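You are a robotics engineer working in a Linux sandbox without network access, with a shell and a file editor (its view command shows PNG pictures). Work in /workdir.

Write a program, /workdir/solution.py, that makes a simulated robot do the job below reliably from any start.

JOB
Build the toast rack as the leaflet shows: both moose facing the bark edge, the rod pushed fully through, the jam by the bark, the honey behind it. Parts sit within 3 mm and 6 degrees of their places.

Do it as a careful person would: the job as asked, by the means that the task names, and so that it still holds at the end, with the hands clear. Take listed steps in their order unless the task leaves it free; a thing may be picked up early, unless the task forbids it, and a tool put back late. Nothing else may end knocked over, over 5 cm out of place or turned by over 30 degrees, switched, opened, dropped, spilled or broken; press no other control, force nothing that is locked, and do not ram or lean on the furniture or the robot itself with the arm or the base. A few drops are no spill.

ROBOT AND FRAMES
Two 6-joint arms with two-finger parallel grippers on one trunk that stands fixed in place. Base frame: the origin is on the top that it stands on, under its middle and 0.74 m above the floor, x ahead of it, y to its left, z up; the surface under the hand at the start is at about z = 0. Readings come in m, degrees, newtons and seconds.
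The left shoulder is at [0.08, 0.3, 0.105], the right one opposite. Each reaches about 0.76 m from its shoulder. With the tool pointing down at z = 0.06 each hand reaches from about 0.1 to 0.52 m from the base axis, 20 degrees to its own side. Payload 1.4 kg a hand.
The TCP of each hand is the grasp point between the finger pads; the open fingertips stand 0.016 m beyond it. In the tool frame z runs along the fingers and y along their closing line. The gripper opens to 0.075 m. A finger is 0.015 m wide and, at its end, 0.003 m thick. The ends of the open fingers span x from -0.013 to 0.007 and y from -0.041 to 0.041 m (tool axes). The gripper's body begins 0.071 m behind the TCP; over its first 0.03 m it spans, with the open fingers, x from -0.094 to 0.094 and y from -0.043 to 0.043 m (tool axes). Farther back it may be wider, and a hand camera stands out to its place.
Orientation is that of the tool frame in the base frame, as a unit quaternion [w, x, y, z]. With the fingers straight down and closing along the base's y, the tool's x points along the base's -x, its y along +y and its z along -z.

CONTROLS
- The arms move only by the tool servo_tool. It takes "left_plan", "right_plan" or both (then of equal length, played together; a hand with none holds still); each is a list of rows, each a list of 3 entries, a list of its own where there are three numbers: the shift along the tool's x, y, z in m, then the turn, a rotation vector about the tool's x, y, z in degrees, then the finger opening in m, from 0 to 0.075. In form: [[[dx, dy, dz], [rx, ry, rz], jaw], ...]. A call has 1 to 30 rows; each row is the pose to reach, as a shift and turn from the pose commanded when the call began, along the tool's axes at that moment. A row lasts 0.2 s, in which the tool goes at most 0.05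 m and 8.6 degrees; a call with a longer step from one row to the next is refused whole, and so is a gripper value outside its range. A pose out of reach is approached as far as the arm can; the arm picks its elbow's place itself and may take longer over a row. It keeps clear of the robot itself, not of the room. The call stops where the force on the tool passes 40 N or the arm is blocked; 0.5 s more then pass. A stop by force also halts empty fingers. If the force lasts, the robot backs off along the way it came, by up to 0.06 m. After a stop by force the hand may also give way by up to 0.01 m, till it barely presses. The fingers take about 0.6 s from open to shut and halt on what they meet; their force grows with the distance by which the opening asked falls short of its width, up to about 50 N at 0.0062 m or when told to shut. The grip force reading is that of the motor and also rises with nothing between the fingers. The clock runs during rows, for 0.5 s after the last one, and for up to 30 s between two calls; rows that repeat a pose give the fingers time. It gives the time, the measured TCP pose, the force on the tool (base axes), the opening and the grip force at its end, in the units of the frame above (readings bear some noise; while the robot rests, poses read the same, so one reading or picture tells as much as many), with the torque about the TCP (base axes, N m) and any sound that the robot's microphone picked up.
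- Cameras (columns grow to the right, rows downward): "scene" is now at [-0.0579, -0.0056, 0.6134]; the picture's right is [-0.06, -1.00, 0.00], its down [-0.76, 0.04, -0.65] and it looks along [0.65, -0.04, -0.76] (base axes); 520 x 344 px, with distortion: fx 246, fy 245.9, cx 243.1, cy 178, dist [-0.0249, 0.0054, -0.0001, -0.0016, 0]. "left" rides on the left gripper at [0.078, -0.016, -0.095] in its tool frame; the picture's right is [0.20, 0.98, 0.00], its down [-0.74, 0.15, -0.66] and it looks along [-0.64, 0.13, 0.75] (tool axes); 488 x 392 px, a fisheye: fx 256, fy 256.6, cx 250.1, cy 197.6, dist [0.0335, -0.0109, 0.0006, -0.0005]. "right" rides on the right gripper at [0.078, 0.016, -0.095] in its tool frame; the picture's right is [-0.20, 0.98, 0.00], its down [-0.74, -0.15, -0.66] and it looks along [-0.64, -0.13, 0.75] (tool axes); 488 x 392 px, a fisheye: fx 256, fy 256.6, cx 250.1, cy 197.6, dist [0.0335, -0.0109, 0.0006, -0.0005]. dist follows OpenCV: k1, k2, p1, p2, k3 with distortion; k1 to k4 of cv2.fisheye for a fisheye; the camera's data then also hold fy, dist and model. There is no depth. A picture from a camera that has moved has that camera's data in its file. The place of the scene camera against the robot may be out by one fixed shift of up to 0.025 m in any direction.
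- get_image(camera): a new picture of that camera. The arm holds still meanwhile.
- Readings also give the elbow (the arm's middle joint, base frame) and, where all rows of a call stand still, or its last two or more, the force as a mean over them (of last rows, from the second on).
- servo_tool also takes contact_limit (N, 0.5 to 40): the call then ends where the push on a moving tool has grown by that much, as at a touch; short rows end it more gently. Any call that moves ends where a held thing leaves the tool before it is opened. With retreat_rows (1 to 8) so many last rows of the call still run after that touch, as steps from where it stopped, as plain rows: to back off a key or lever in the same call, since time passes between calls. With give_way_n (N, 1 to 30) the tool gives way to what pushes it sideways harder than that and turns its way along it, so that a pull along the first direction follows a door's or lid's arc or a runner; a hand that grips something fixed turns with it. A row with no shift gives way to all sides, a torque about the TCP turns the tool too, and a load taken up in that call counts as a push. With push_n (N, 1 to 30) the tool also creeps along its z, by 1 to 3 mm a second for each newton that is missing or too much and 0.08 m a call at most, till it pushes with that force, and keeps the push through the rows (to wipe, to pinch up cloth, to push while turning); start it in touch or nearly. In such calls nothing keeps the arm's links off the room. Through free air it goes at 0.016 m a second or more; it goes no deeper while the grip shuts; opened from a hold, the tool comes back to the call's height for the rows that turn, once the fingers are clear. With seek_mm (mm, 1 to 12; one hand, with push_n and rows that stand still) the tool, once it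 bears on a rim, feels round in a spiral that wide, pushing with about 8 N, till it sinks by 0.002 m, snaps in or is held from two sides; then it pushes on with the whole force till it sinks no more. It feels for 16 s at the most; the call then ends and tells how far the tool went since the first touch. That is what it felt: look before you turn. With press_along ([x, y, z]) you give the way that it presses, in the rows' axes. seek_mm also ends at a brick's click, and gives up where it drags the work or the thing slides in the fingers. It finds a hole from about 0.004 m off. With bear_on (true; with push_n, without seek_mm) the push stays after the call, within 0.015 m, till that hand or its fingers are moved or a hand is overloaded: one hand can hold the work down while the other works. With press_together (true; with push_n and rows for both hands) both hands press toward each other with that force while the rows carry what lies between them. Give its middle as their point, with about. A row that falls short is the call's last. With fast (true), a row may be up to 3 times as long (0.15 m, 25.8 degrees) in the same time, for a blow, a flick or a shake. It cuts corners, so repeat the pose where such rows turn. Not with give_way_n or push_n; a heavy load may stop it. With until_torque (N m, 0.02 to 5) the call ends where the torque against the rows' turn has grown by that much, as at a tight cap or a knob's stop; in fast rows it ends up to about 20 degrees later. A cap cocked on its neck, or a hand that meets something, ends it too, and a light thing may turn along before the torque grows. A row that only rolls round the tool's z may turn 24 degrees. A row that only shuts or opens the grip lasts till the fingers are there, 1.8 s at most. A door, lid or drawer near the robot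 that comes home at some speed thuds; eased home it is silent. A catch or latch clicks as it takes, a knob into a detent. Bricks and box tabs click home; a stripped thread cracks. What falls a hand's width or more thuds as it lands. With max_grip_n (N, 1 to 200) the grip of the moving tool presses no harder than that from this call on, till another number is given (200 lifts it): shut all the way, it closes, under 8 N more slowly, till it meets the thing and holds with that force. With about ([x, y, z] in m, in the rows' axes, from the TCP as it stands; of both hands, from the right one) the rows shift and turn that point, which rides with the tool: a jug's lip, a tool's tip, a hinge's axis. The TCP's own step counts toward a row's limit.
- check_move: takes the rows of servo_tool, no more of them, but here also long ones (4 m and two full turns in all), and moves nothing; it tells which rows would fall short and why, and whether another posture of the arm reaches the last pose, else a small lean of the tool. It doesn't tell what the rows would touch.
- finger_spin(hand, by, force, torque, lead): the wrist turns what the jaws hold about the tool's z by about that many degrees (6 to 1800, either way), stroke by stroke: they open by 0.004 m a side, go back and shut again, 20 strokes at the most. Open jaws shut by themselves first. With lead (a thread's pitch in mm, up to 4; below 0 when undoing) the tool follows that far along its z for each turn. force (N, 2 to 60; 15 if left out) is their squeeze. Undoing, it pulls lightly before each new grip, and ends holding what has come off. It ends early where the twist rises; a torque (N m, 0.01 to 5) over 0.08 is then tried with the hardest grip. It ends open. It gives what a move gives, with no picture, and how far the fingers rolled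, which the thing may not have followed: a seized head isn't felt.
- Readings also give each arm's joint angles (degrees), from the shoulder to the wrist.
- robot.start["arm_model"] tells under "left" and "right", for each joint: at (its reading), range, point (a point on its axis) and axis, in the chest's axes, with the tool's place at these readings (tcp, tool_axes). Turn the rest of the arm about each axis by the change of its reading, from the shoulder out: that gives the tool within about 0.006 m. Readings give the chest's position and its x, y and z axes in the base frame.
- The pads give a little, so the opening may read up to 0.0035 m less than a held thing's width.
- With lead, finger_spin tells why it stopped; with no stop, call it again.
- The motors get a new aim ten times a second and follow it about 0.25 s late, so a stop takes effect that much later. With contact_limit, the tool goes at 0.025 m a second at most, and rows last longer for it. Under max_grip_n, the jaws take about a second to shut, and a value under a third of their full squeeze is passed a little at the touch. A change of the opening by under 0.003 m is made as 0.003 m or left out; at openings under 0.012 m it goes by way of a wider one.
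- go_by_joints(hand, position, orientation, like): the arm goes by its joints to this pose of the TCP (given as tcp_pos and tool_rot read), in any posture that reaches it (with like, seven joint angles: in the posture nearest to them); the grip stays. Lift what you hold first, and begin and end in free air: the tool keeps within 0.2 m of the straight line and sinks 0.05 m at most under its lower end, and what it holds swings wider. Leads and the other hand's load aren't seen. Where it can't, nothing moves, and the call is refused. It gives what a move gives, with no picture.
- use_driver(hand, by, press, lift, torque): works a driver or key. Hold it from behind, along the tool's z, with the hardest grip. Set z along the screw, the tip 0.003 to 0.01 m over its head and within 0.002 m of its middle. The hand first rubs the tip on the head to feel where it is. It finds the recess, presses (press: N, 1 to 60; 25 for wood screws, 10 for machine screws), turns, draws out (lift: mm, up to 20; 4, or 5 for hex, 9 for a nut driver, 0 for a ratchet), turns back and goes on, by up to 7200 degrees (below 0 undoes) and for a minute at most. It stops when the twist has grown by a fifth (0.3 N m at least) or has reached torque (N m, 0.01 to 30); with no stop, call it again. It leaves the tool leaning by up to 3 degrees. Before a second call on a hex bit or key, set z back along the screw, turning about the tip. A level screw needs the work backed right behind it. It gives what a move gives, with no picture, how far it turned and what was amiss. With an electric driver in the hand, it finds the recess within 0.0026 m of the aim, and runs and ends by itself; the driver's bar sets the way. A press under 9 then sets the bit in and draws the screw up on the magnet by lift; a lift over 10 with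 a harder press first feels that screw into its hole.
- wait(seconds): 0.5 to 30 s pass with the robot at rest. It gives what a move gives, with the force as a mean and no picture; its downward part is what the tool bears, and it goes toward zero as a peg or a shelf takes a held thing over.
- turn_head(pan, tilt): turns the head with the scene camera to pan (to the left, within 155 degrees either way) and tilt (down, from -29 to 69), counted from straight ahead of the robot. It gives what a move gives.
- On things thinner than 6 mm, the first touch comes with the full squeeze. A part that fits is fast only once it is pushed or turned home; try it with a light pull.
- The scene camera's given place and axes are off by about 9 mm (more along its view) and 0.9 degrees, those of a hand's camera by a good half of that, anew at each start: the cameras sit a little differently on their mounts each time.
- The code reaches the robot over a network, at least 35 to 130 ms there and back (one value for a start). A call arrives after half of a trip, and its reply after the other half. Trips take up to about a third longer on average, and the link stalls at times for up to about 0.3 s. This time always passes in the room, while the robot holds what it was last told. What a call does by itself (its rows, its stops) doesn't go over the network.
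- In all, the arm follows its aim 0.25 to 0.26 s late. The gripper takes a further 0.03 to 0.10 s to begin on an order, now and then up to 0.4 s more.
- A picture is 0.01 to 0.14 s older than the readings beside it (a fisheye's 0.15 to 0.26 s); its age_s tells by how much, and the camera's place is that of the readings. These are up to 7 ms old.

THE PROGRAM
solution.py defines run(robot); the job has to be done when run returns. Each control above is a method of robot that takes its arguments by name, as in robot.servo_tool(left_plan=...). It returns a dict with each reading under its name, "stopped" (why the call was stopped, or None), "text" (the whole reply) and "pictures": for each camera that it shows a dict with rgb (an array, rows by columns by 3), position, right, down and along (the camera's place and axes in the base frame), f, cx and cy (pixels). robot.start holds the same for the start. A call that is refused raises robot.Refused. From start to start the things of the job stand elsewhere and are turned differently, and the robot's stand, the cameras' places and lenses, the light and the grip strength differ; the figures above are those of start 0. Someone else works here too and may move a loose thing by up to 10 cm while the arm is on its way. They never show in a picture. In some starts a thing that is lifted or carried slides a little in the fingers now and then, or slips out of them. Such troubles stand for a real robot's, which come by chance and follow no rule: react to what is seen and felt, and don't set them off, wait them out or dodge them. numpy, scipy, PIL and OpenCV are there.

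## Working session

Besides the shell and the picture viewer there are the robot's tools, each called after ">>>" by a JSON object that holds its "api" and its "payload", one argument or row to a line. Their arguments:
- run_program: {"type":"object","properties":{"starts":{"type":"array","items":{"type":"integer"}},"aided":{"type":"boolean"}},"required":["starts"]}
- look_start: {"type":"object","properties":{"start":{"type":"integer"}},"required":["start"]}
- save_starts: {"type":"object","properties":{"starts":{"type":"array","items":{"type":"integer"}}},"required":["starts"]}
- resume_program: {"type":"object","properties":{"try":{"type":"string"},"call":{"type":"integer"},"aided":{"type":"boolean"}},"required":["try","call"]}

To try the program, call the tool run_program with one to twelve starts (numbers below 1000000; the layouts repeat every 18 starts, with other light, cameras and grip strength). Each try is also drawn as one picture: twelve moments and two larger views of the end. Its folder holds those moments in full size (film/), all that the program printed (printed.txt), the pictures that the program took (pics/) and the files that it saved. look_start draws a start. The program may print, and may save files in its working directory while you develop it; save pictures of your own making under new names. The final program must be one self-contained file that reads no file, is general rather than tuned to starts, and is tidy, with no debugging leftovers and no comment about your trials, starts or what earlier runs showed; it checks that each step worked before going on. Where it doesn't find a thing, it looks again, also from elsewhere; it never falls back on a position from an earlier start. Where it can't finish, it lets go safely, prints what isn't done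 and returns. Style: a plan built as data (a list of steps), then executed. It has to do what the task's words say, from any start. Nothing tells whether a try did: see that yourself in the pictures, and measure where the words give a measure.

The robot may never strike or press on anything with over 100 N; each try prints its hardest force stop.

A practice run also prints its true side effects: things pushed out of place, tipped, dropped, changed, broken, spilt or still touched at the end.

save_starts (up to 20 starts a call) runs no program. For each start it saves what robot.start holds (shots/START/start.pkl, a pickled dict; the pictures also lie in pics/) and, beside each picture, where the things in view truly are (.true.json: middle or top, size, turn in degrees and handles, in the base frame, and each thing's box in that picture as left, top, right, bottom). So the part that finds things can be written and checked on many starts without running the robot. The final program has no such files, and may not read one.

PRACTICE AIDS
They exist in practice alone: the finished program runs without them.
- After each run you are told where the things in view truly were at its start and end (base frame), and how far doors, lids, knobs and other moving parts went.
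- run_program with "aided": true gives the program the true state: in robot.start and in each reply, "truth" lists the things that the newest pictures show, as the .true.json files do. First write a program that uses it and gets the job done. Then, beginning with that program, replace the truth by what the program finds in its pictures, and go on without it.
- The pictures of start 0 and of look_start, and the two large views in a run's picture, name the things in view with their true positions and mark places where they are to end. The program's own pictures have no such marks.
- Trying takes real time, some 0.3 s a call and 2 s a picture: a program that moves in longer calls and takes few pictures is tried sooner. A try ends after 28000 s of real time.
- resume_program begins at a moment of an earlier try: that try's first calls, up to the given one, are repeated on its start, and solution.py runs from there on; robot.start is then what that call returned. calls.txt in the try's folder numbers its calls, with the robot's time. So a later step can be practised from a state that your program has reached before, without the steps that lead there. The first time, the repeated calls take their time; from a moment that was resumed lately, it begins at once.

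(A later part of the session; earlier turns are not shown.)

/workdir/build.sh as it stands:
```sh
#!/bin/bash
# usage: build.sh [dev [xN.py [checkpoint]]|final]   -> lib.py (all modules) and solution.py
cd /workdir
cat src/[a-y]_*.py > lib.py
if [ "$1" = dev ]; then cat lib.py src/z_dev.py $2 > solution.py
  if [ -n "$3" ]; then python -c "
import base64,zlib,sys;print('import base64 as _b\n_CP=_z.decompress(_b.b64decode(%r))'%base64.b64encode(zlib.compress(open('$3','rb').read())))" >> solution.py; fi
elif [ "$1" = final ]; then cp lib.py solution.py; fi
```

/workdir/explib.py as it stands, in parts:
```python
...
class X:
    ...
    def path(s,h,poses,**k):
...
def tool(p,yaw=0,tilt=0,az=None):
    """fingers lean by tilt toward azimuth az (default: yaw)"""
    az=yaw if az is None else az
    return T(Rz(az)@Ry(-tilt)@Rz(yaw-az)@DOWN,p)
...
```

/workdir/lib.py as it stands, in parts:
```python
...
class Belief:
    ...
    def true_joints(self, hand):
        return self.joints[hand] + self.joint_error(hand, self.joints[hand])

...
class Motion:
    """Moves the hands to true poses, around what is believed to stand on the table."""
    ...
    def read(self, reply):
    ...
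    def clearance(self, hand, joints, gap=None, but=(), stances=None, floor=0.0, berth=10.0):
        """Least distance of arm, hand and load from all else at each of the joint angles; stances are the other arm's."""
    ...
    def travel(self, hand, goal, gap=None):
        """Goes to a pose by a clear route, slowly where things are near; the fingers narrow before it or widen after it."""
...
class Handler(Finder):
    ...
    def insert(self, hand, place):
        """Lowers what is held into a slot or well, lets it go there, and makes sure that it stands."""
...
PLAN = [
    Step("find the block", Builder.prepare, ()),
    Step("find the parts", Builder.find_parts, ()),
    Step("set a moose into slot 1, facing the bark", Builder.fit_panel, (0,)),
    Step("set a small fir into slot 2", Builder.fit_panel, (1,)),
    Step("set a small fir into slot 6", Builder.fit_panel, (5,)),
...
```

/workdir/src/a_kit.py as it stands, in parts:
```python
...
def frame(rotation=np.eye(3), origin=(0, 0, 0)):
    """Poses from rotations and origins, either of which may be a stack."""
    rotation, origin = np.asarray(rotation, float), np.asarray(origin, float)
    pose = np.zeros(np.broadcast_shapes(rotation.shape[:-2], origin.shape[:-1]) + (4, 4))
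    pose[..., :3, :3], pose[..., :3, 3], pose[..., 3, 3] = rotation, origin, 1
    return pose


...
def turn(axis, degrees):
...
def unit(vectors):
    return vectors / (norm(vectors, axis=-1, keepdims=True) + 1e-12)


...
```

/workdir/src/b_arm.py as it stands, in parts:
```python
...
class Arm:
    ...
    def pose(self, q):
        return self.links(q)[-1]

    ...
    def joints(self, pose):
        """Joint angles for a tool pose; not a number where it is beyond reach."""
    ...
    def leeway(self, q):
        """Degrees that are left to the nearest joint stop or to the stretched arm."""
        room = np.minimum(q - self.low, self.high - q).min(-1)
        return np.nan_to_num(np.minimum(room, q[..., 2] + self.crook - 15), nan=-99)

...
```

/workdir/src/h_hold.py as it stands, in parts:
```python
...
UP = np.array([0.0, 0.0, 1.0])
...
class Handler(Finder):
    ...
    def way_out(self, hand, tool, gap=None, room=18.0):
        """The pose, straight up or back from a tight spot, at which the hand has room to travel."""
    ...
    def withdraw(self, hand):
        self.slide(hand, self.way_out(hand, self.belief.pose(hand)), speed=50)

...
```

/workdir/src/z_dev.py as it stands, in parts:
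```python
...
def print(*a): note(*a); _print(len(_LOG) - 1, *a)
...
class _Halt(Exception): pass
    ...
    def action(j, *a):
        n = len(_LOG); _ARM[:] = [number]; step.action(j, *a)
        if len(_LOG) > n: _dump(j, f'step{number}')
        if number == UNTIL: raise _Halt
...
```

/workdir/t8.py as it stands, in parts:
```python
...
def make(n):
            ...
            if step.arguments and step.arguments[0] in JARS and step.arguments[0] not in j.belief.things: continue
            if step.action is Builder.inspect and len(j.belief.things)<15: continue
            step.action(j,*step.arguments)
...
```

```bash
cd /workdir; cat > /tmp/d1.py <<'EOF'
import sys; sys.path.insert(0,'/workdir')
from t8 import *
import traceback
np.set_printoptions(precision=1,suppress=True,linewidth=200)
ot=Motion.travel
def tr(s,hand,goal,gap=None):
    try: return ot(s,hand,goal,gap)
    except NoWay:
        q=s.arms[hand].joints(goal); e=np.array([s.belief.true_joints(hand),q])
        print('NOWAY',[f.name for f in traceback.extract_stack()[-4:-1]],hand,e,s.leeway(hand,e),[s.clearance(hand,e,berth=b) for b in (10,20)],s.belief.pose(hand)[:3,3],goal[:3,3],s.arms[hand].low,s.arms[hand].high); raise
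Motion.travel=tr
for n in map(int,sys.argv[1:]):
    j=make(n)
    try:
        for step in PLAN[:4]: step.action(j,*step.arguments)
    except Trouble as e: print(e)
EOF
python /tmp/d1.py 9 15
```

```text
NOWAY ['grasp', 'grasp', 'reach'] left [[ 10.3  18.3  86.5  80.2  89.7   3.2]
 [ 52.3  46.1  39.1  70.9  71.4 -35.7]] [ 5.3 10.3] [array([ 4.1, 15.7]), array([ 4.1, 15.7])] [345.2 245.1 116. ] [ 351.3 -124.6  135.1] [-148.   -88.     2.   -85.5    3.  -118. ] [173.  118.  175.   85.5 177.  118. ]
the left hand found no clear way
NOWAY ['grasp', 'grasp', 'reach'] left [[ 23.8  14.2  91.7  78.5  87.8  26.7]
 [ 54.7  44.1  40.8  76.9  72.5 -42.5]] [7.  8.6] [array([ 4.1, 15.6]), array([ 4.1, 15.6])] [304.8 163.5 116. ] [ 324.  -109.9  136.5] [-148.   -88.     2.   -85.5    3.  -118. ] [173.  118.  175.   85.5 177.  118. ]
the left hand found no clear way
```

```bash
cd /workdir; cat > /tmp/e0.py <<'EOF'
def sub(f,a,b):
    s=open('src/'+f).read(); assert s.count(a)==1,(f,a,s.count(a)); open('src/'+f,'w').write(s.replace(a,b))
def between(f,a,b,new):
    s=open('src/'+f).read(); i=s.index(a); k=s.index(b,i) if b else len(s); open('src/'+f,'w').write(s[:i]+new+s[k:])
EOF
cat > /tmp/ed.py <<'EOF'
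from e0 import *
between('h_hold.py','    def way_out(','    def withdraw(','''    def way_out(self, hand, tool, gap=None, room=18.0):
        """The pose, up or back from a tight spot and if need be leaning, at which the hand has room to travel."""
        arm, lengths, best = self.arms[hand], np.arange(0, 130, 5.0), (-np.inf, tool)
        for way, lean in product((UP, unit(UP - tool[:3, 2]), -tool[:3, 2], unit(-tool[:3, 2] * (1, 1, 0.3))), (0, -0.2, 0.2)):
            tools = frame(origin=way * lengths[:, None]) @ tool @ turn("y", lean * lengths)
            joints = arm.joints(tools)
            count = np.cumprod(self.leeway(hand, joints) > 0.5).sum()
            if count:
                rooms = self.clearance(hand, joints[:count], gap)
                least = np.minimum.accumulate(np.minimum(rooms, 7))
                merits = np.minimum(rooms, room) + least - lengths[:count] / 60 + way[2] - 15 * abs(lean)
                merits[least < min(rooms[0], 4) - 2.5] = -np.inf
                best = max(best, (merits.max(), tools[merits.argmax()]), key=lambda entry: entry[0])
        return best[1]

''')
EOF
PYTHONPATH=/tmp python /tmp/ed.py && ./build.sh dev x0.py; sed -i 's/len(j.belief.things)<15/not JARS.keys()<=j.belief.things.keys()/' t8.py; (for k in "0 1 2 3 4 5 6 7 8" "9 10 11 12 13 14 15 16 17"; do python t8.py $k & done; wait)
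```

```text
9 cpu 12 rows 1243 l1.00 l1.00 l1.00 l1.00 l1.00 l1.00 l1.00* r0.75 r0.74 l0.80 l0.80
0 cpu 13 rows 1197 l1.00 r1.00 r1.00 r1.00 r1.00 r1.00 l1.00 r0.95 l0.80 l0.80
1 cpu 12 rows 1232 l1.00 l1.00 l1.00 l1.00 l1.00 l1.00 l1.00* r0.80 r0.58 l0.80 l0.80
10 cpu 14 rows 1197 l1.00 r1.00 r1.00 r1.00 r1.00 r1.00 l1.00 r0.95 l0.80 l0.80
2 cpu 12 rows 1254 l1.00 l1.00 l1.00 l1.00 l1.00 l1.00 l1.00* r0.77 r0.74 l0.80 l0.79
11 cpu 12 rows 1277 l1.00 l1.00 r1.00 r1.00 r1.00 l1.00 l1.00* r0.80 r0.74 l0.80 l0.80
3 cpu 14 rows 1264 l1.00 r1.00 l1.00 r1.00 r1.00 l1.00* l0.78 l1.00 r0.74 l0.80 l0.80
12 cpu 14 rows 1332 l1.00 r1.00 r1.00 r1.00 r1.00 l1.00* l0.78 l1.00 r0.74 l0.80 l0.80
4 cpu 13 rows 1293 l1.00 l1.00 r1.00 l1.00 l1.00 l1.00 l1.00* l0.80 r0.74 l0.80 l0.80
13 cpu 15 rows 1301 l1.00 r1.00 r1.00 r1.00 r1.00 r1.00 l1.00* r0.61 r0.91 l0.80 l0.80
5 cpu 12 rows 1230 l1.00 l1.00 l1.00 l1.00 l1.00 l1.00 l1.00* r0.80 r0.74 l0.72 l0.80
14 cpu 14 rows 1227 l1.00 r1.00 r1.00 r1.00 r1.00 r1.00 l1.00 r0.95 l0.80 l0.80
6 cpu 13 rows 1221 l1.00 l1.00 r1.00 r1.00 r1.00 l1.00* l0.78 l1.00 r0.74 l0.80 l0.80
15 cpu 15 rows 1243 l1.00 l1.00 r1.00 r1.00 r1.00 l1.00* l0.78 l1.00 r0.74 l0.80 l0.80
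7 cpu 13 rows 1271 l1.00 l1.00 r1.00 r1.00 r1.00 l1.00 l1.00* r0.80 r0.74 l0.80 l0.80
16 cpu 14 rows 1239 l1.00 r1.00 r1.00 r1.00 r1.00 r1.00 l1.00 r0.95 l0.80 l0.35
8 cpu 15 rows 1067 l1.00 r1.00 r1.00 r1.00 r1.00 r1.00 l1.00 r0.91 l0.80
17 cpu 14 rows 1233 l1.00 r1.00 r1.00 r1.00 r1.00 r1.00 l1.00 r0.91 l0.80 l0.72
```

>>> {"api": "run_program", "payload": {
  "starts": [38,39,40,41,42,43]
}}

```text
start 38: the program ran to its end; ended at 816 s after 518 calls; force stops 0; side effects: none; picture: runs/020_start38/film.png
truly, at the start (base frame, m): slotted maple block middle [0.318, 0.212, 0.017], turned -90.0 degrees; moose end panel middle [0.35, 0.544, 0.065], turned -91.0 degrees; small fir divider middle [0.321, -0.018, 0.058], turned -95.0 degrees; medium fir divider middle [0.405, -0.026, 0.068], turned -95.0 degrees; tall fir divider middle [0.432, 0.426, 0.078], turned -91.0 degrees; medium fir divider middle [0.394, -0.142, 0.068], turned -95.0 degrees; small fir divider middle [0.31, -0.134, 0.058], turned -95.0 degrees; moose end panel middle [0.347, 0.428, 0.065], turned -91.0 degrees; brass tie rod middle [0.216, -0.067, 0.027], turned -95.0 degrees; mini jam jar middle [0.253, 0.457, 0.035], turned -166.0 degrees; mini honey jar middle [0.347, 0.63, 0.025], turned 108.0 degrees; cracker pack middle [0.28, -0.437, 0.011], turned -88.0 degrees; moose parts board middle [0.343, 0.486, 0.013], turned -91.0 degrees; fir parts board middle [0.31, -0.076, 0.014], turned -95.0 degrees; marshmallow pack middle [0.18, -0.453, 0.012], turned -94.0 degrees; brown pizza box left lid wing middle [0.383, -0.562, 0.002], turned to 0.0 degrees (shut 90.0, open 0.0)
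truly, at the end (base frame, m): slotted maple block middle [0.318, 0.212, 0.017], turned -90.0 degrees; moose end panel middle [0.319, 0.099, 0.073], turned 0.0 degrees; small fir divider middle [0.319, 0.125, 0.066], turned 0.0 degrees; medium fir divider middle [0.319, 0.151, 0.076], turned 0.0 degrees; tall fir divider middle [0.319, 0.177, 0.086], turned 180.0 degrees; medium fir divider middle [0.319, 0.203, 0.076], turned 0.0 degrees; small fir divider middle [0.319, 0.228, 0.066], turned 0.0 degrees; moose end panel middle [0.319, 0.254, 0.073], turned 0.0 degrees; brass tie rod middle [0.319, 0.171, 0.044], turned -90.0 degrees; mini jam jar middle [0.291, 0.31, 0.045], turned -119.0 degrees; mini honey jar middle [0.348, 0.309, 0.045], turned 167.0 degrees; cracker pack middle [0.28, -0.437, 0.011], turned -88.0 degrees; marshmallow pack middle [0.18, -0.453, 0.012], turned -94.0 degrees; moose parts board middle [0.343, 0.486, 0.013], turned -91.0 degrees; brown pizza box left back ear middle [0.276, -0.552, 0.002], turned to 0.0 degrees (shut 90.0, open 0.0); milk chocolate middle [0.095, -0.455, 0.008], turned -87.0 degrees
truly, parts that move: brown pizza box left lid wing turns from 90 (shut) to 0 (open) degrees: 0 at the start, 0 to 0 on the way, 0 at the end; brown pizza box left back ear turns from 90 (shut) to 0 (open) degrees: 0 at the start, 0 to 0 on the way, 0 at the end; brown pizza box left side turns from 90 (shut) to 0 (open) degrees: 0 at the start, 0 to 0 on the way, 0 at the end
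454 Setback at 'set the jam into the well by the bark': the jam was not where it had been
518 The toast rack is built.
cpu 44 calls 519 time 816

start 39: the program ran to its end; ended at 661 s after 433 calls; force stops 0; side effects: none; picture: runs/020_start39/film.png
truly, at the start (base frame, m): slotted maple block middle [0.319, 0.113, 0.017], turned -84.0 degrees; moose end panel middle [0.34, 0.448, 0.065], turned -90.0 degrees; small fir divider middle [0.357, -0.111, 0.058], turned -94.0 degrees; medium fir divider middle [0.442, -0.116, 0.068], turned -94.0 degrees; tall fir divider middle [0.425, 0.332, 0.078], turned -90.0 degrees; medium fir divider middle [0.435, -0.232, 0.068], turned -94.0 degrees; small fir divider middle [0.35, -0.227, 0.058], turned -94.0 degrees; moose end panel middle [0.34, 0.332, 0.065], turned -90.0 degrees; brass tie rod middle [0.255, -0.163, 0.027], turned -94.0 degrees; mini jam jar middle [0.433, 0.216, 0.025], turned 3.0 degrees; mini honey jar middle [0.175, 0.459, 0.025], turned -84.0 degrees; fir parts board middle [0.349, -0.169, 0.014], turned -94.0 degrees; moose parts board middle [0.335, 0.39, 0.013], turned -90.0 degrees; leaflet middle [0.597, 0.085, 0.133], turned -89.0 degrees; cracker pack middle [0.28, -0.537, 0.011], turned -88.0 degrees; marshmallow pack middle [0.18, -0.553, 0.012], turned -94.0 degrees
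truly, at the end (base frame, m): slotted maple block middle [0.319, 0.113, 0.017], turned -84.0 degrees; moose end panel middle [0.315, 0.155, 0.073], turned 6.0 degrees; small fir divider middle [0.319, 0.13, 0.066], turned 6.0 degrees; medium fir divider middle [0.327, 0.053, 0.076], turned -174.0 degrees; tall fir divider middle [0.324, 0.079, 0.086], turned -174.0 degrees; medium fir divider middle [0.321, 0.104, 0.076], turned -174.0 degrees; small fir divider middle [0.33, 0.027, 0.066], turned -174.0 degrees; moose end panel middle [0.332, 0.001, 0.073], turned 6.0 degrees; brass tie rod middle [0.324, 0.073, 0.044], turned -84.0 degrees; mini jam jar middle [0.281, 0.206, 0.045], turned -11.0 degrees; mini honey jar middle [0.338, 0.214, 0.045], turned 153.0 degrees; moose parts board middle [0.335, 0.39, 0.013], turned -90.0 degrees; cracker pack middle [0.28, -0.537, 0.011], turned -88.0 degrees; marshmallow pack middle [0.18, -0.553, 0.012], turned -94.0 degrees; fir parts board middle [0.349, -0.169, 0.014], turned -94.0 degrees; milk chocolate middle [0.095, -0.555, 0.008], turned -87.0 degrees
truly, parts that move: brown pizza box left lid wing turns from 90 (shut) to 0 (open) degrees: 0 at the start, 0 to 0 on the way, 0 at the end
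433 The toast rack is built.
cpu 41 calls 434 time 661

start 40: the program ran to its end; ended at 683 s after 411 calls; force stops 0; side effects: none; picture: runs/020_start40/film.png
truly, at the start (base frame, m): slotted maple block middle [0.319, 0.118, 0.017], turned -91.0 degrees; moose end panel middle [0.339, 0.452, 0.065], turned -95.0 degrees; small fir divider middle [0.353, -0.112, 0.058], turned -83.0 degrees; medium fir divider middle [0.437, -0.102, 0.068], turned -83.0 degrees; tall fir divider middle [0.413, 0.329, 0.078], turned -95.0 degrees; medium fir divider middle [0.452, -0.217, 0.068], turned -83.0 degrees; small fir divider middle [0.367, -0.227, 0.058], turned -83.0 degrees; moose end panel middle [0.329, 0.337, 0.065], turned -95.0 degrees; brass tie rod middle [0.261, -0.182, 0.027], turned -83.0 degrees; mini jam jar middle [0.226, 0.493, 0.035], turned 1.0 degrees; mini honey jar middle [0.193, 0.157, 0.025], turned 156.0 degrees; moose parts board middle [0.329, 0.395, 0.013], turned -95.0 degrees; fir parts board middle [0.355, -0.17, 0.014], turned -83.0 degrees; cracker pack middle [0.28, -0.537, 0.011], turned -88.0 degrees; brown pizza box left lid wing middle [0.383, -0.662, 0.002], turned to 0.0 degrees (shut 90.0, open 0.0); brown pizza box left back ear middle [0.276, -0.652, 0.002], turned to 0.0 degrees (shut 90.0, open 0.0)
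truly, at the end (base frame, m): slotted maple block middle [0.319, 0.118, 0.017], turned -91.0 degrees; moose end panel middle [0.317, 0.005, 0.073], turned -1.0 degrees; small fir divider middle [0.32, 0.134, 0.066], turned -1.0 degrees; medium fir divider middle [0.32, 0.108, 0.076], turned -1.0 degrees; tall fir divider middle [0.319, 0.082, 0.086], turned 179.0 degrees; medium fir divider middle [0.319, 0.057, 0.076], turned -1.0 degrees; small fir divider middle [0.318, 0.031, 0.066], turned 179.0 degrees; moose end panel middle [0.321, 0.16, 0.073], turned -1.0 degrees; brass tie rod middle [0.319, 0.077, 0.044], turned -91.0 degrees; mini jam jar middle [0.292, 0.216, 0.045], turned -88.0 degrees; mini honey jar middle [0.35, 0.214, 0.045], turned -43.0 degrees; moose parts board middle [0.329, 0.395, 0.013], turned -95.0 degrees; cracker pack middle [0.28, -0.537, 0.011], turned -88.0 degrees; marshmallow pack middle [0.18, -0.553, 0.012], turned -94.0 degrees; fir parts board middle [0.355, -0.17, 0.014], turned -83.0 degrees; milk chocolate middle [0.095, -0.555, 0.008], turned -87.0 degrees
truly, parts that move: brown pizza box left lid wing turns from 90 (shut) to 0 (open) degrees: 0 at the start, 0 to 0 on the way, 0 at the end; brown pizza box left back ear turns from 90 (shut) to 0 (open) degrees: 0 at the start, 0 to 0 on the way, 0 at the end; brown pizza box left side turns from 90 (shut) to 0 (open) degrees: 0 at the start, 0 to 0 on the way, 0 at the end
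411 The toast rack is built.
cpu 37 calls 412 time 683

start 41: the program ran to its end; ended at 757 s after 479 calls; force stops 0; side effects: none; picture: runs/020_start41/film.png
truly, at the start (base frame, m): slotted maple block middle [0.34, 0.211, 0.017], turned -82.0 degrees; moose end panel middle [0.357, 0.552, 0.065], turned -92.0 degrees; small fir divider middle [0.311, -0.021, 0.058], turned -91.0 degrees; medium fir divider middle [0.396, -0.023, 0.068], turned -91.0 degrees; tall fir divider middle [0.438, 0.433, 0.078], turned -92.0 degrees; medium fir divider middle [0.394, -0.139, 0.068], turned -91.0 degrees; small fir divider middle [0.309, -0.137, 0.058], turned -91.0 degrees; moose end panel middle [0.353, 0.437, 0.065], turned -92.0 degrees; brass tie rod middle [0.211, -0.076, 0.027], turned -91.0 degrees; mini jam jar middle [0.496, 0.464, 0.025], turned -69.0 degrees; mini honey jar middle [0.203, 0.473, 0.029], turned -45.0 degrees; cracker pack middle [0.28, -0.437, 0.011], turned -88.0 degrees; moose parts board middle [0.35, 0.495, 0.013], turned -92.0 degrees; fir parts board middle [0.305, -0.079, 0.014], turned -91.0 degrees; marshmallow pack middle [0.18, -0.453, 0.012], turned -94.0 degrees; brown pizza box left lid wing middle [0.383, -0.562, 0.002], turned to 0.0 degrees (shut 90.0, open 0.0)
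truly, at the end (base frame, m): slotted maple block middle [0.34, 0.211, 0.017], turned -82.0 degrees; moose end panel middle [0.358, 0.099, 0.073], turned 8.0 degrees; small fir divider middle [0.354, 0.125, 0.066], turned 8.0 degrees; medium fir divider middle [0.351, 0.15, 0.076], turned 8.0 degrees; tall fir divider middle [0.347, 0.176, 0.086], turned -172.0 degrees; medium fir divider middle [0.343, 0.202, 0.076], turned -172.0 degrees; small fir divider middle [0.339, 0.227, 0.066], turned 8.0 degrees; moose end panel middle [0.336, 0.253, 0.073], turned 8.0 degrees; brass tie rod middle [0.348, 0.169, 0.044], turned -82.0 degrees; mini jam jar middle [0.299, 0.304, 0.045], turned -62.0 degrees; mini honey jar middle [0.356, 0.311, 0.045], turned -27.0 degrees; cracker pack middle [0.28, -0.437, 0.011], turned -88.0 degrees; marshmallow pack middle [0.18, -0.453, 0.012], turned -94.0 degrees; moose parts board middle [0.35, 0.495, 0.013], turned -92.0 degrees; brown pizza box left back ear middle [0.276, -0.552, 0.002], turned to 0.0 degrees (shut 90.0, open 0.0); milk chocolate middle [0.095, -0.455, 0.008], turned -87.0 degrees
truly, parts that move: brown pizza box left lid wing turns from 90 (shut) to 0 (open) degrees: 0 at the start, 0 to 0 on the way, 0 at the end; brown pizza box left back ear turns from 90 (shut) to 0 (open) degrees: 0 at the start, 0 to 0 on the way, 0 at the end; brown pizza box left side turns from 90 (shut) to 0 (open) degrees: 0 at the start, 0 to 0 on the way, 0 at the end
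479 The toast rack is built.
cpu 43 calls 480 time 757

start 42: the program ran to its end; ended at 635 s after 436 calls; force stops 0; side effects: none; picture: runs/020_start42/film.png
truly, at the start (base frame, m): slotted maple block middle [0.315, 0.105, 0.017], turned -90.0 degrees; moose end panel middle [0.339, 0.451, 0.065], turned -89.0 degrees; small fir divider middle [0.328, -0.118, 0.058], turned -87.0 degrees; medium fir divider middle [0.413, -0.113, 0.068], turned -87.0 degrees; tall fir divider middle [0.426, 0.337, 0.078], turned -89.0 degrees; medium fir divider middle [0.42, -0.229, 0.068], turned -87.0 degrees; small fir divider middle [0.335, -0.234, 0.058], turned -87.0 degrees; moose end panel middle [0.341, 0.335, 0.065], turned -89.0 degrees; brass tie rod middle [0.233, -0.182, 0.027], turned -86.0 degrees; mini jam jar middle [0.181, 0.319, 0.025], turned 135.0 degrees; mini honey jar middle [0.463, 0.194, 0.025], turned -103.0 degrees; fir parts board middle [0.327, -0.176, 0.014], turned -87.0 degrees; moose parts board middle [0.335, 0.393, 0.013], turned -89.0 degrees; leaflet middle [0.609, 0.071, 0.133], turned -88.0 degrees; cracker pack middle [0.28, -0.537, 0.011], turned -88.0 degrees; marshmallow pack middle [0.18, -0.553, 0.012], turned -94.0 degrees
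truly, at the end (base frame, m): slotted maple block middle [0.315, 0.105, 0.017], turned -90.0 degrees; moose end panel middle [0.316, 0.147, 0.073], turned 0.0 degrees; small fir divider middle [0.316, 0.121, 0.066], turned 1.0 degrees; medium fir divider middle [0.317, 0.044, 0.076], turned -180.0 degrees; tall fir divider middle [0.317, 0.07, 0.086], turned -180.0 degrees; medium fir divider middle [0.316, 0.096, 0.076], turned -180.0 degrees; small fir divider middle [0.317, 0.018, 0.066], turned -180.0 degrees; moose end panel middle [0.317, -0.008, 0.073], turned 0.0 degrees; brass tie rod middle [0.316, 0.063, 0.044], turned -90.0 degrees; mini jam jar middle [0.286, 0.203, 0.045], turned 135.0 degrees; mini honey jar middle [0.343, 0.202, 0.045], turned 17.0 degrees; moose parts board middle [0.335, 0.393, 0.013], turned -89.0 degrees; cracker pack middle [0.28, -0.537, 0.011], turned -88.0 degrees; marshmallow pack middle [0.18, -0.553, 0.012], turned -94.0 degrees; fir parts board middle [0.327, -0.176, 0.014], turned -87.0 degrees; milk chocolate middle [0.095, -0.555, 0.008], turned -87.0 degrees
truly, parts that move: brown pizza box left lid wing turns from 90 (shut) to 0 (open) degrees: 0 at the start, 0 to 0 on the way, 0 at the end; brown pizza box left back ear turns from 90 (shut) to 0 (open) degrees: 0 at the start, 0 to 0 on the way, 0 at the end
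436 The toast rack is built.
cpu 40 calls 437 time 635

start 43: the program ran to its end; ended at 767 s after 480 calls; force stops 0; side effects: none; picture: runs/020_start43/film.png
truly, at the start (base frame, m): slotted maple block middle [0.299, 0.125, 0.017], turned -91.0 degrees; moose end panel middle [0.321, 0.456, 0.065], turned -95.0 degrees; small fir divider middle [0.346, -0.101, 0.058], turned -87.0 degrees; medium fir divider middle [0.431, -0.097, 0.068], turned -87.0 degrees; tall fir divider middle [0.396, 0.334, 0.078], turned -95.0 degrees; medium fir divider middle [0.437, -0.213, 0.068], turned -87.0 degrees; small fir divider middle [0.352, -0.217, 0.058], turned -87.0 degrees; moose end panel middle [0.312, 0.34, 0.065], turned -95.0 degrees; brass tie rod middle [0.25, -0.164, 0.027], turned -87.0 degrees; mini jam jar middle [0.275, 0.515, 0.035], turned -132.0 degrees; mini honey jar middle [0.256, 0.4, 0.035], turned 131.0 degrees; moose parts board middle [0.311, 0.399, 0.013], turned -95.0 degrees; fir parts board middle [0.344, -0.159, 0.014], turned -87.0 degrees; cracker pack middle [0.28, -0.537, 0.011], turned -88.0 degrees; marshmallow pack middle [0.18, -0.553, 0.012], turned -94.0 degrees; brown pizza box left lid wing middle [0.383, -0.662, 0.002], turned to 0.0 degrees (shut 90.0, open 0.0)
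truly, at the end (base frame, m): slotted maple block middle [0.299, 0.125, 0.017], turned -91.0 degrees; moose end panel middle [0.299, 0.012, 0.073], turned -1.0 degrees; small fir divider middle [0.3, 0.142, 0.066], turned -1.0 degrees; medium fir divider middle [0.3, 0.064, 0.076], turned 179.0 degrees; tall fir divider middle [0.3, 0.09, 0.086], turned 179.0 degrees; medium fir divider middle [0.3, 0.116, 0.076], turned 179.0 degrees; small fir divider middle [0.299, 0.038, 0.066], turned 179.0 degrees; moose end panel middle [0.3, 0.167, 0.073], turned -1.0 degrees; brass tie rod middle [0.299, 0.084, 0.044], turned -90.0 degrees; mini jam jar middle [0.272, 0.222, 0.045], turned -83.0 degrees; mini honey jar middle [0.329, 0.222, 0.045], turned 61.0 degrees; moose parts board middle [0.311, 0.399, 0.013], turned -95.0 degrees; cracker pack middle [0.28, -0.537, 0.011], turned -88.0 degrees; marshmallow pack middle [0.18, -0.553, 0.012], turned -94.0 degrees; fir parts board middle [0.344, -0.159, 0.014], turned -87.0 degrees; milk chocolate middle [0.095, -0.555, 0.008], turned -87.0 degrees
truly, parts that move: brown pizza box left lid wing turns from 90 (shut) to 0 (open) degrees: 0 at the start, 0 to 0 on the way, 0 at the end
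443 Setback at 'set the honey into the well behind it': the honey was not where it had been
480 The toast rack is built.
cpu 47 calls 481 time 767
```

View /workdir/runs/020_start43/film.png

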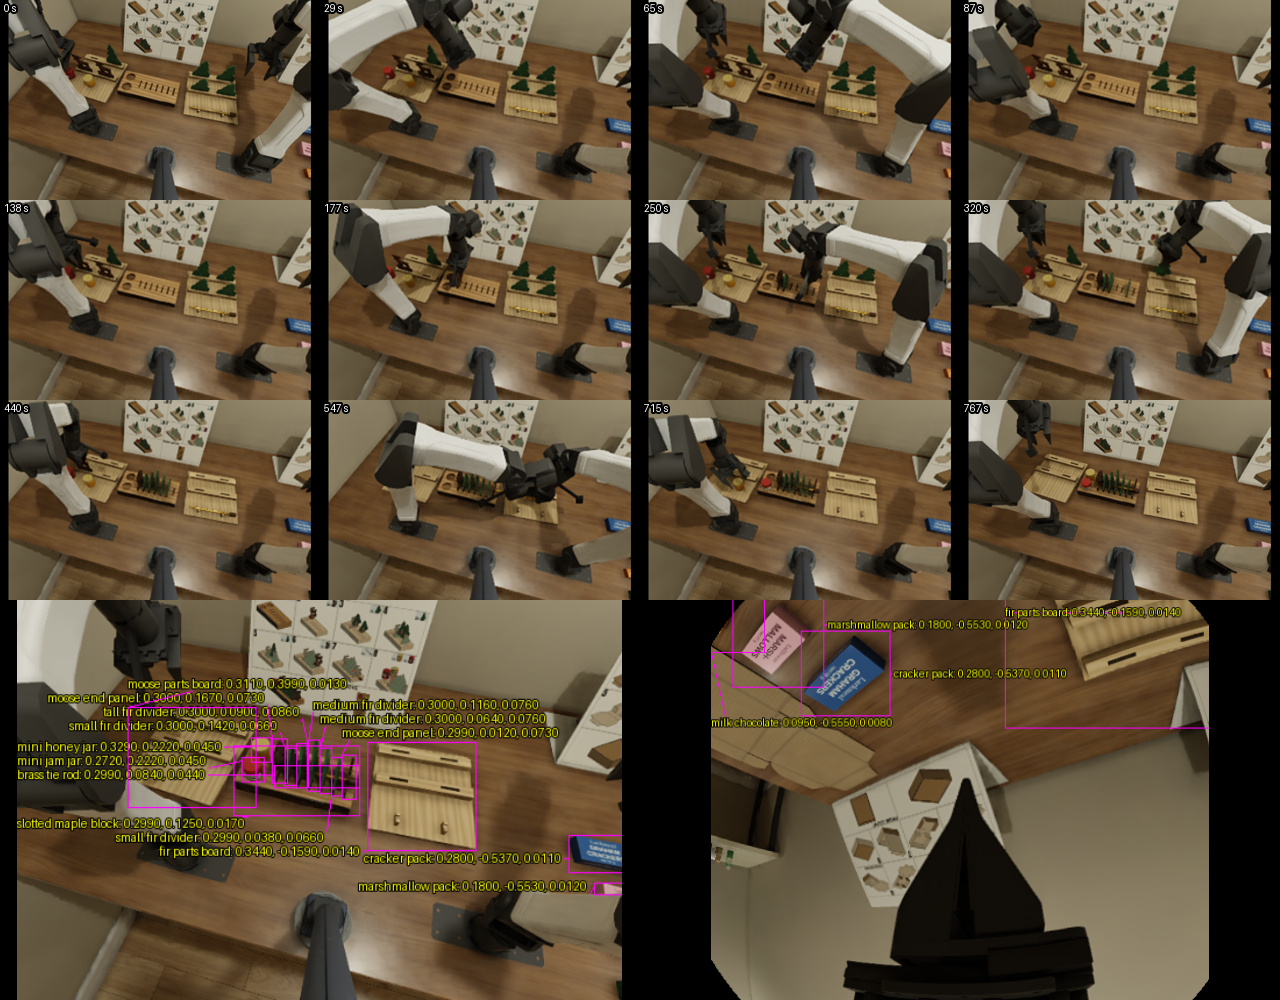

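```bash
cd /workdir; for s in 38 39 40 41 42 43; do echo == $s; python show.py 020_start$s notes | grep -E "height|second|STOP|Setback|loose|upright|push |inspect" | grep -vE "height -?[0-2]\.[0-9]*$" | cut -c1-170; done
```

```text
== 38
76 # loose jam [258.4 487.6  25. ] True [253.5 458.6  34.1] [0.5 0.9 0. ] [-0. -0.  1.] None
85 # loose honey [334.9 625.4  25. ] True [346.2 632.5  25.2] [0. 1. 0.] [ 0. -0.  1.] None
85 # take second moose 1 left [ 0.  0. 49.] [ 0.  0. -1.] 6.0 block
89 # before ['second moose']
92 # at ['second moose'] [-0.5 -0.7 -2.  -0.2  0.3 -0.2]
97 # way in ['block', 'second moose']
110 # STOP 11 (left hand): the force on the tool changed by as much as  []
114 # placed second moose ['second moose'] [ 0.1 -0.  -0.3 -0.1  0.1 -0.3]
114 # take second small fir 1 left [ 0.  0. 70.] [ 0.4  0.  -0.9] 6.0 block
118 # before ['second small fir']
121 # at ['second small fir'] [-2.1  0.9  0.2 -0.2  0.1  0.1]
126 # way in ['block', 'second small fir']
140 # placed second small fir ['second small fir'] [ 0.2 -0.1 -0.1 -0.1  0.2 -0.1]
165 # STOP 6 (left hand): the force on the tool changed by as much as w []
165 # height 13.16
171 # second opinion 1 [-0.3  0.3 -0.9  0.3 -0.  -0.1]
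174 # second opinion 2 [ 0.6 -0.  -1.2  0.   0.4  0.2]
191 # STOP 8 (left hand): the force on the tool changed by as much as w []
192 # STOP 14 (left hand): the force on the tool changed by as much as  []
192 # upright [-3.3  0.7 10.3 -0.   6.1 -0.2] [-1.0, 0.8, 2.1]
192 # height 10.3
201 # upright [ 1.5  0.6 -1.   0.2 -0.6  0. ] [0.2, -0.5, 4.3]
205 # take second medium fir 1 left [ 0.  0. 88.] [ 0.7  0.  -0.7] 6.0 block
209 # before ['second medium fir']
212 # at ['second medium fir'] [-0.6 -0.5 -0.4 -0.  -0.  -0.2]
217 # way in ['block', 'second medium fir']
221 # STOP 12 (left hand): the force on the tool changed by as much as  []
225 # placed second medium fir ['second medium fir'] [ 0.1  0.2  0.1 -0.1  0.2 -0.1]
315 # STOP 12 (left hand): the force on the tool changed by as much as  []
401 # push 0.0 [-1.2 -0.8  0.8]
416 # push 3.76 [ 0.8 -0.1  4. ]
454 # loose jam [252.6 568.8  25. ] True [260.3 557.9  34.6] [0. 1. 0.] [ 0. -0.  1.] None
454 # Setback at 'set the jam into the well by the bark': the jam was not where it had been
472 # STOP 7 (left hand): the force on the tool changed by as much as w []
473 # STOP 2 (left hand): it sank and bears again, or is held from two  []
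516 # inspect {'first moose': 4, 'second moose': 3, 'tall fir': 4, 'first small fir': 3, 'second small fir': 4, 'first medium fir': 4, 'second medium fir': 4, 'rod': 2, '
== 39
76 # loose jam [439.5 223.3  25. ] True [439.7 221.9  22.6] [-0.  1. -0.] [0. 0. 1.] None
85 # loose honey [180.1 444.3  25. ] True [177.2 464.8  24.4] [ 0.  1. -0.] [-0.  0.  1.] None
136 # STOP 5 (left hand): the force on the tool changed by as much as w []
136 # height 13.17
142 # second opinion 1 [ 0.7  0.7  0.2  0.5 -0.4 -0.2]
145 # second opinion 2 [-0.3 -0.1 -0.2 -0.  -0.1  0.2]
153 # STOP 8 (left hand): the force on the tool changed by as much as w []
154 # upright [ 5.1 -1.3  0.2 -0.3 -1.   0.1] [-1.1, 1.5, 2.8]
158 # take second small fir 1 right [ 0.  0. 46.] [-0.4  0.  -0.9] 6.0 block
163 # before ['second small fir']
166 # at ['second small fir'] [ 0.   0.  -1.3 -0.1 -0.2 -0.2]
171 # way in ['block', 'second small fir']
179 # placed second small fir ['second small fir'] [ 0.  -0.1  0.2 -0.2 -0.2 -0.3]
179 # take second medium fir 1 right [ 0.  0. 58.] [-0.6  0.  -0.8] 6.0 block
183 # before ['second medium fir']
186 # at ['second medium fir'] [-0.2  0.1 -1.4 -0.1 -0.1 -0.4]
191 # way in ['block', 'second medium fir']
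208 # placed second medium fir ['second medium fir'] [-0.1 -0.2  0.3  0.1 -0.2 -0.1]
281 # take second moose 1 left [-18.   0.  56.] [ 0.3  0.  -1. ] 6.0 block
285 # before ['second moose']
288 # at ['second moose'] [ 0.7 -1.1  0.4 -0.   0.   0.2]
293 # way in ['block', 'second moose']
304 # placed second moose ['second moose'] [ 0.2  0.2  0.2 -0.  -0.3 -0.3]
354 # push 0.0 [-0.2  1.6 -0.2]
369 # push 4.24 [0.7 1.6 4. ]
431 # inspect {'first moose': 3, 'second moose': 3, 'tall fir': 4, 'first small fir': 3, 'second small fir': 2, 'first medium fir': 3, 'second medium fir': 3, 'rod': 2, '
== 40
76 # loose jam [209.1 521.3  25. ] True [204.8 499.6  35.7] [0. 1. 0.] [ 0. -0.  1.] None
85 # loose honey [176.4 141.7  25. ] True [179.3 160.   24.3] [-0.  1. -0.] [0. 0. 1.] None
85 # take second moose 1 left [ 0.  0. 49.] [ 0.3  0.  -1. ] 6.0 block
89 # before ['second moose']
92 # at ['second moose'] [ 0.6 -0.9 -0.8  0.4  0.2 -0.1]
97 # way in ['block', 'second moose']
104 # STOP 11 (left hand): the force on the tool changed by as much as  []
108 # placed second moose ['second moose'] [ 0.  -0.4  0.3 -0.1  0.3 -0.1]
134 # take second small fir 1 right [ 0.  0. 46.] [-0.4  0.  -0.9] 6.0 block
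139 # before ['second small fir']
142 # at ['second small fir'] [-0.4  0.3 -0.2  0.  -0.1 -0.5]
147 # way in ['block', 'second small fir']
158 # placed second small fir ['second small fir'] [ 0.1 -0.5  0.6 -0.1 -0.1  0.1]
178 # STOP 11 (left hand): the force on the tool changed by as much as  []
182 # take second medium fir 1 left [ 0.  0. 64.] [ 0.9  0.  -0.5] 6.0 block
186 # before ['second medium fir']
189 # at ['second medium fir'] [ 1.9 -0.5  1.8  0.1  0.2 -0.1]
194 # way in ['block', 'second medium fir']
205 # placed second medium fir ['second medium fir'] [ 0.  -0.1  0.4  0.3  0.   0.1]
224 # STOP 11 (left hand): the force on the tool changed by as much as  []
245 # STOP 11 (left hand): the force on the tool changed by as much as  []
327 # push 0.0 [ 0.2  1.2 -0.8]
342 # push 3.65 [0.6 1.6 3.4]
367 # STOP 7 (left hand): the force on the tool changed by as much as w []
409 # inspect {'first moose': 4, 'second moose': 4, 'tall fir': 4, 'first small fir': 4, 'second small fir': 4, 'first medium fir': 3, 'second medium fir': 3, 'rod': 2, '
== 41
80 # loose jam [511.8 459.   25. ] True [510.6 447.3  24.9] [-0.  1.  0.] [-0. -0.  1.] None
89 # loose honey [216.5 466.4  25. ] True [216.8 468.6  28.8] [ 0.9 -0.   0.3] [-0.3  0.   0.9] None
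89 # take second moose 1 left [ 0.  0. 49.] [ 0.  0. -1.] 6.0 block
94 # before ['second moose']
97 # at ['second moose'] [-1.9 -0.4 -0.4 -0.   0.   0.2]
102 # way in ['block', 'second moose']
116 # placed second moose ['second moose'] [ 0.  -0.3 -0.4 -0.2  0.4 -0.2]
116 # take second small fir 1 left [ 0.  0. 70.] [ 0.5  0.  -0.9] 6.0 block
120 # before ['second small fir']
123 # at ['second small fir'] [-1.6 -1.7 -2.5  0.2  0.3  0.2]
126 # at ['second small fir'] [ 1.  -0.3 -0.7  0.2  0.   0.1]
131 # way in ['block', 'second small fir']
148 # placed second small fir ['second small fir'] [ 0.2 -0.2  0.  -0.1  0.2  0.3]
171 # take second medium fir 1 right [ 0.  0. 58.] [-0.8  0.  -0.6] 6.0 block
176 # before ['second medium fir']
179 # at ['second medium fir'] [-2.7 -0.1  0.7  0.1 -0.2  0.1]
184 # way in ['block', 'second medium fir']
198 # placed second medium fir ['second medium fir'] [-0.1 -0.2  0.2  0.3  0.1 -0.3]
224 # STOP 7 (left hand): the force on the tool changed by as much as w []
224 # height 12.41
230 # second opinion 1 [-1.4  0.1 -0.1  0.2  0.9  0. ]
233 # second opinion 2 [ 0.3  0.2 -0.1  0.2  0.3  0. ]
242 # upright [ 0.4 -0.6 -0.6  0.1  0.2 -0.2] [0.4, -0.1, 7.5]
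389 # push 0.0 [0.7 0.  0.3]
409 # push 1.33 [ 0.7 -0.3  2.1]
440 # STOP 11 (left hand): the force on the tool changed by as much as  []
477 # inspect {'first moose': 4, 'second moose': 4, 'tall fir': 4, 'first small fir': 3, 'second small fir': 4, 'first medium fir': 4, 'second medium fir': 3, 'rod': 1, '
== 42
76 # loose jam [178.6 331.   25. ] True [179.4 321.8  24.5] [-0.  1. -0.] [0. 0. 1.] None
85 # loose honey [435. 169.  25.] True [463.7 193.9  24.2] [-0.  1. -0.] [0. 0. 1.] None
146 # take second small fir 1 right [ 0.  0. 46.] [-0.4  0.  -0.9] 6.0 block
151 # before ['second small fir']
154 # at ['second small fir'] [-1.  -0.   1.3  0.1 -0.2 -0.1]
159 # way in ['block', 'second small fir']
167 # placed second small fir ['second small fir'] [ 0.1  0.1  0.5 -0.  -0.2 -0.1]
167 # take second medium fir 1 right [ 0.  0. 58.] [-0.5  0.  -0.9] 6.0 block
171 # before ['second medium fir']
174 # at ['second medium fir'] [ 1.3  0.9 -0.  -0.  -0.2  0.2]
179 # way in ['block', 'second medium fir']
186 # STOP 12 (right hand): the force on the tool changed by as much as []
190 # placed second medium fir ['second medium fir'] [-0.2  0.1 -0.2 -0.1 -0.7 -0.1]
266 # take second moose 1 left [-18.   0.  56.] [ 0.3  0.  -1. ] 6.0 block
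270 # before ['second moose']
273 # at ['second moose'] [ 0.7 -2.4  1.1  0.2 -0.1  0.3]
276 # at ['second moose'] [ 0.3  1.1 -1.3 -0.1  0.  -0. ]
281 # way in ['block', 'second moose']
292 # placed second moose ['second moose'] [ 0.1  0.   0.  -0.2  0.1 -0. ]
342 # push 0.0 [ 1.4  2.  -0.4]
357 # push 4.97 [ 0.6 -0.1  3.5]
434 # inspect {'first moose': 4, 'second moose': 4, 'tall fir': 4, 'first small fir': 4, 'second small fir': 4, 'first medium fir': 4, 'second medium fir': 3, 'rod': 4, '
== 43
76 # loose jam [280.4 544.1  25. ] True [267.2 517.1  34.3] [0. 1. 0.] [ 0. -0.  1.] None
85 # loose honey [253.4 407.5  25. ] True [249.7 401.1  34.5] [0. 1. 0.] [ 0. -0.  1.] None
85 # take second moose 1 left [ 0.  0. 49.] [ 0.3  0.  -1. ] 6.0 block
89 # before ['second moose']
92 # at ['second moose'] [-1.1 -0.9 -2.1  0.3  0.2  0.1]
97 # way in ['block', 'second moose']
111 # placed second moose ['second moose'] [-0.1 -0.3  0.1  0.1  0.  -0.3]
133 # STOP 11 (left hand): the force on the tool changed by as much as  []
137 # take second small fir 1 right [ 0.  0. 46.] [-0.4  0.  -0.9] 6.0 block
142 # before ['second small fir']
145 # at ['second small fir'] [ 0.1  0.6 -0.9 -0.1  0.1 -0.3]
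150 # way in ['block', 'second small fir']
164 # placed second small fir ['second small fir'] [ 0.1  0.2  0.5  0.1 -0.4  0.2]
164 # take second medium fir 1 right [ 0.  0. 58.] [-0.6  0.  -0.8] 6.0 block
168 # before ['second medium fir']
171 # at ['second medium fir'] [ 0.8 -0.6  0.3 -0.4  0.1 -0.3]
176 # way in ['block', 'second medium fir']
190 # placed second medium fir ['second medium fir'] [-0.   0.4  0.7  0.2  0.   0.1]
209 # STOP 11 (right hand): the force on the tool changed by as much as []
209 # height 4.47
215 # second opinion 1 [-1.6  0.1 -2.   0.1  1.9  0.1]
216 # STOP  ['left hand out of reach, approached as far as the arm can']
219 # second opinion 2 [-0.3  0.3 -0.2  0.3 -0.2  0. ]
231 # STOP 18 (right hand): the force on the tool changed by as much as []
231 # upright [-3.4  0.2 13.1  0.   4.   0.1] [-0.3, 1.1, 3.0]
231 # height 13.06
236 # STOP 7 (right hand): the force on the tool changed by as much as  []
237 # upright [-0.8 -0.5  0.8  0.   0.2  0.3] [0.8, 2.4, 6.5]
258 # STOP 11 (left hand): the force on the tool changed by as much as  []
287 # STOP 12 (left hand): the force on the tool changed by as much as  []
370 # push 0.0 [0.3 1.3 0.1]
385 # push 4.66 [ 0.6 -0.4  4.3]
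443 # loose honey [240.3 349.6  25. ] True [241.6 348.6  33.3] [-0.  1. -0.] [0. 0. 1.] None
443 # Setback at 'set the honey into the well behind it': the honey was not where it had been
478 # inspect {'first moose': 4, 'second moose': 4, 'tall fir': 4, 'first small fir': 2, 'second small fir': 2, 'first medium fir': 1, 'second medium fir': 2, 'rod': 2, '
```

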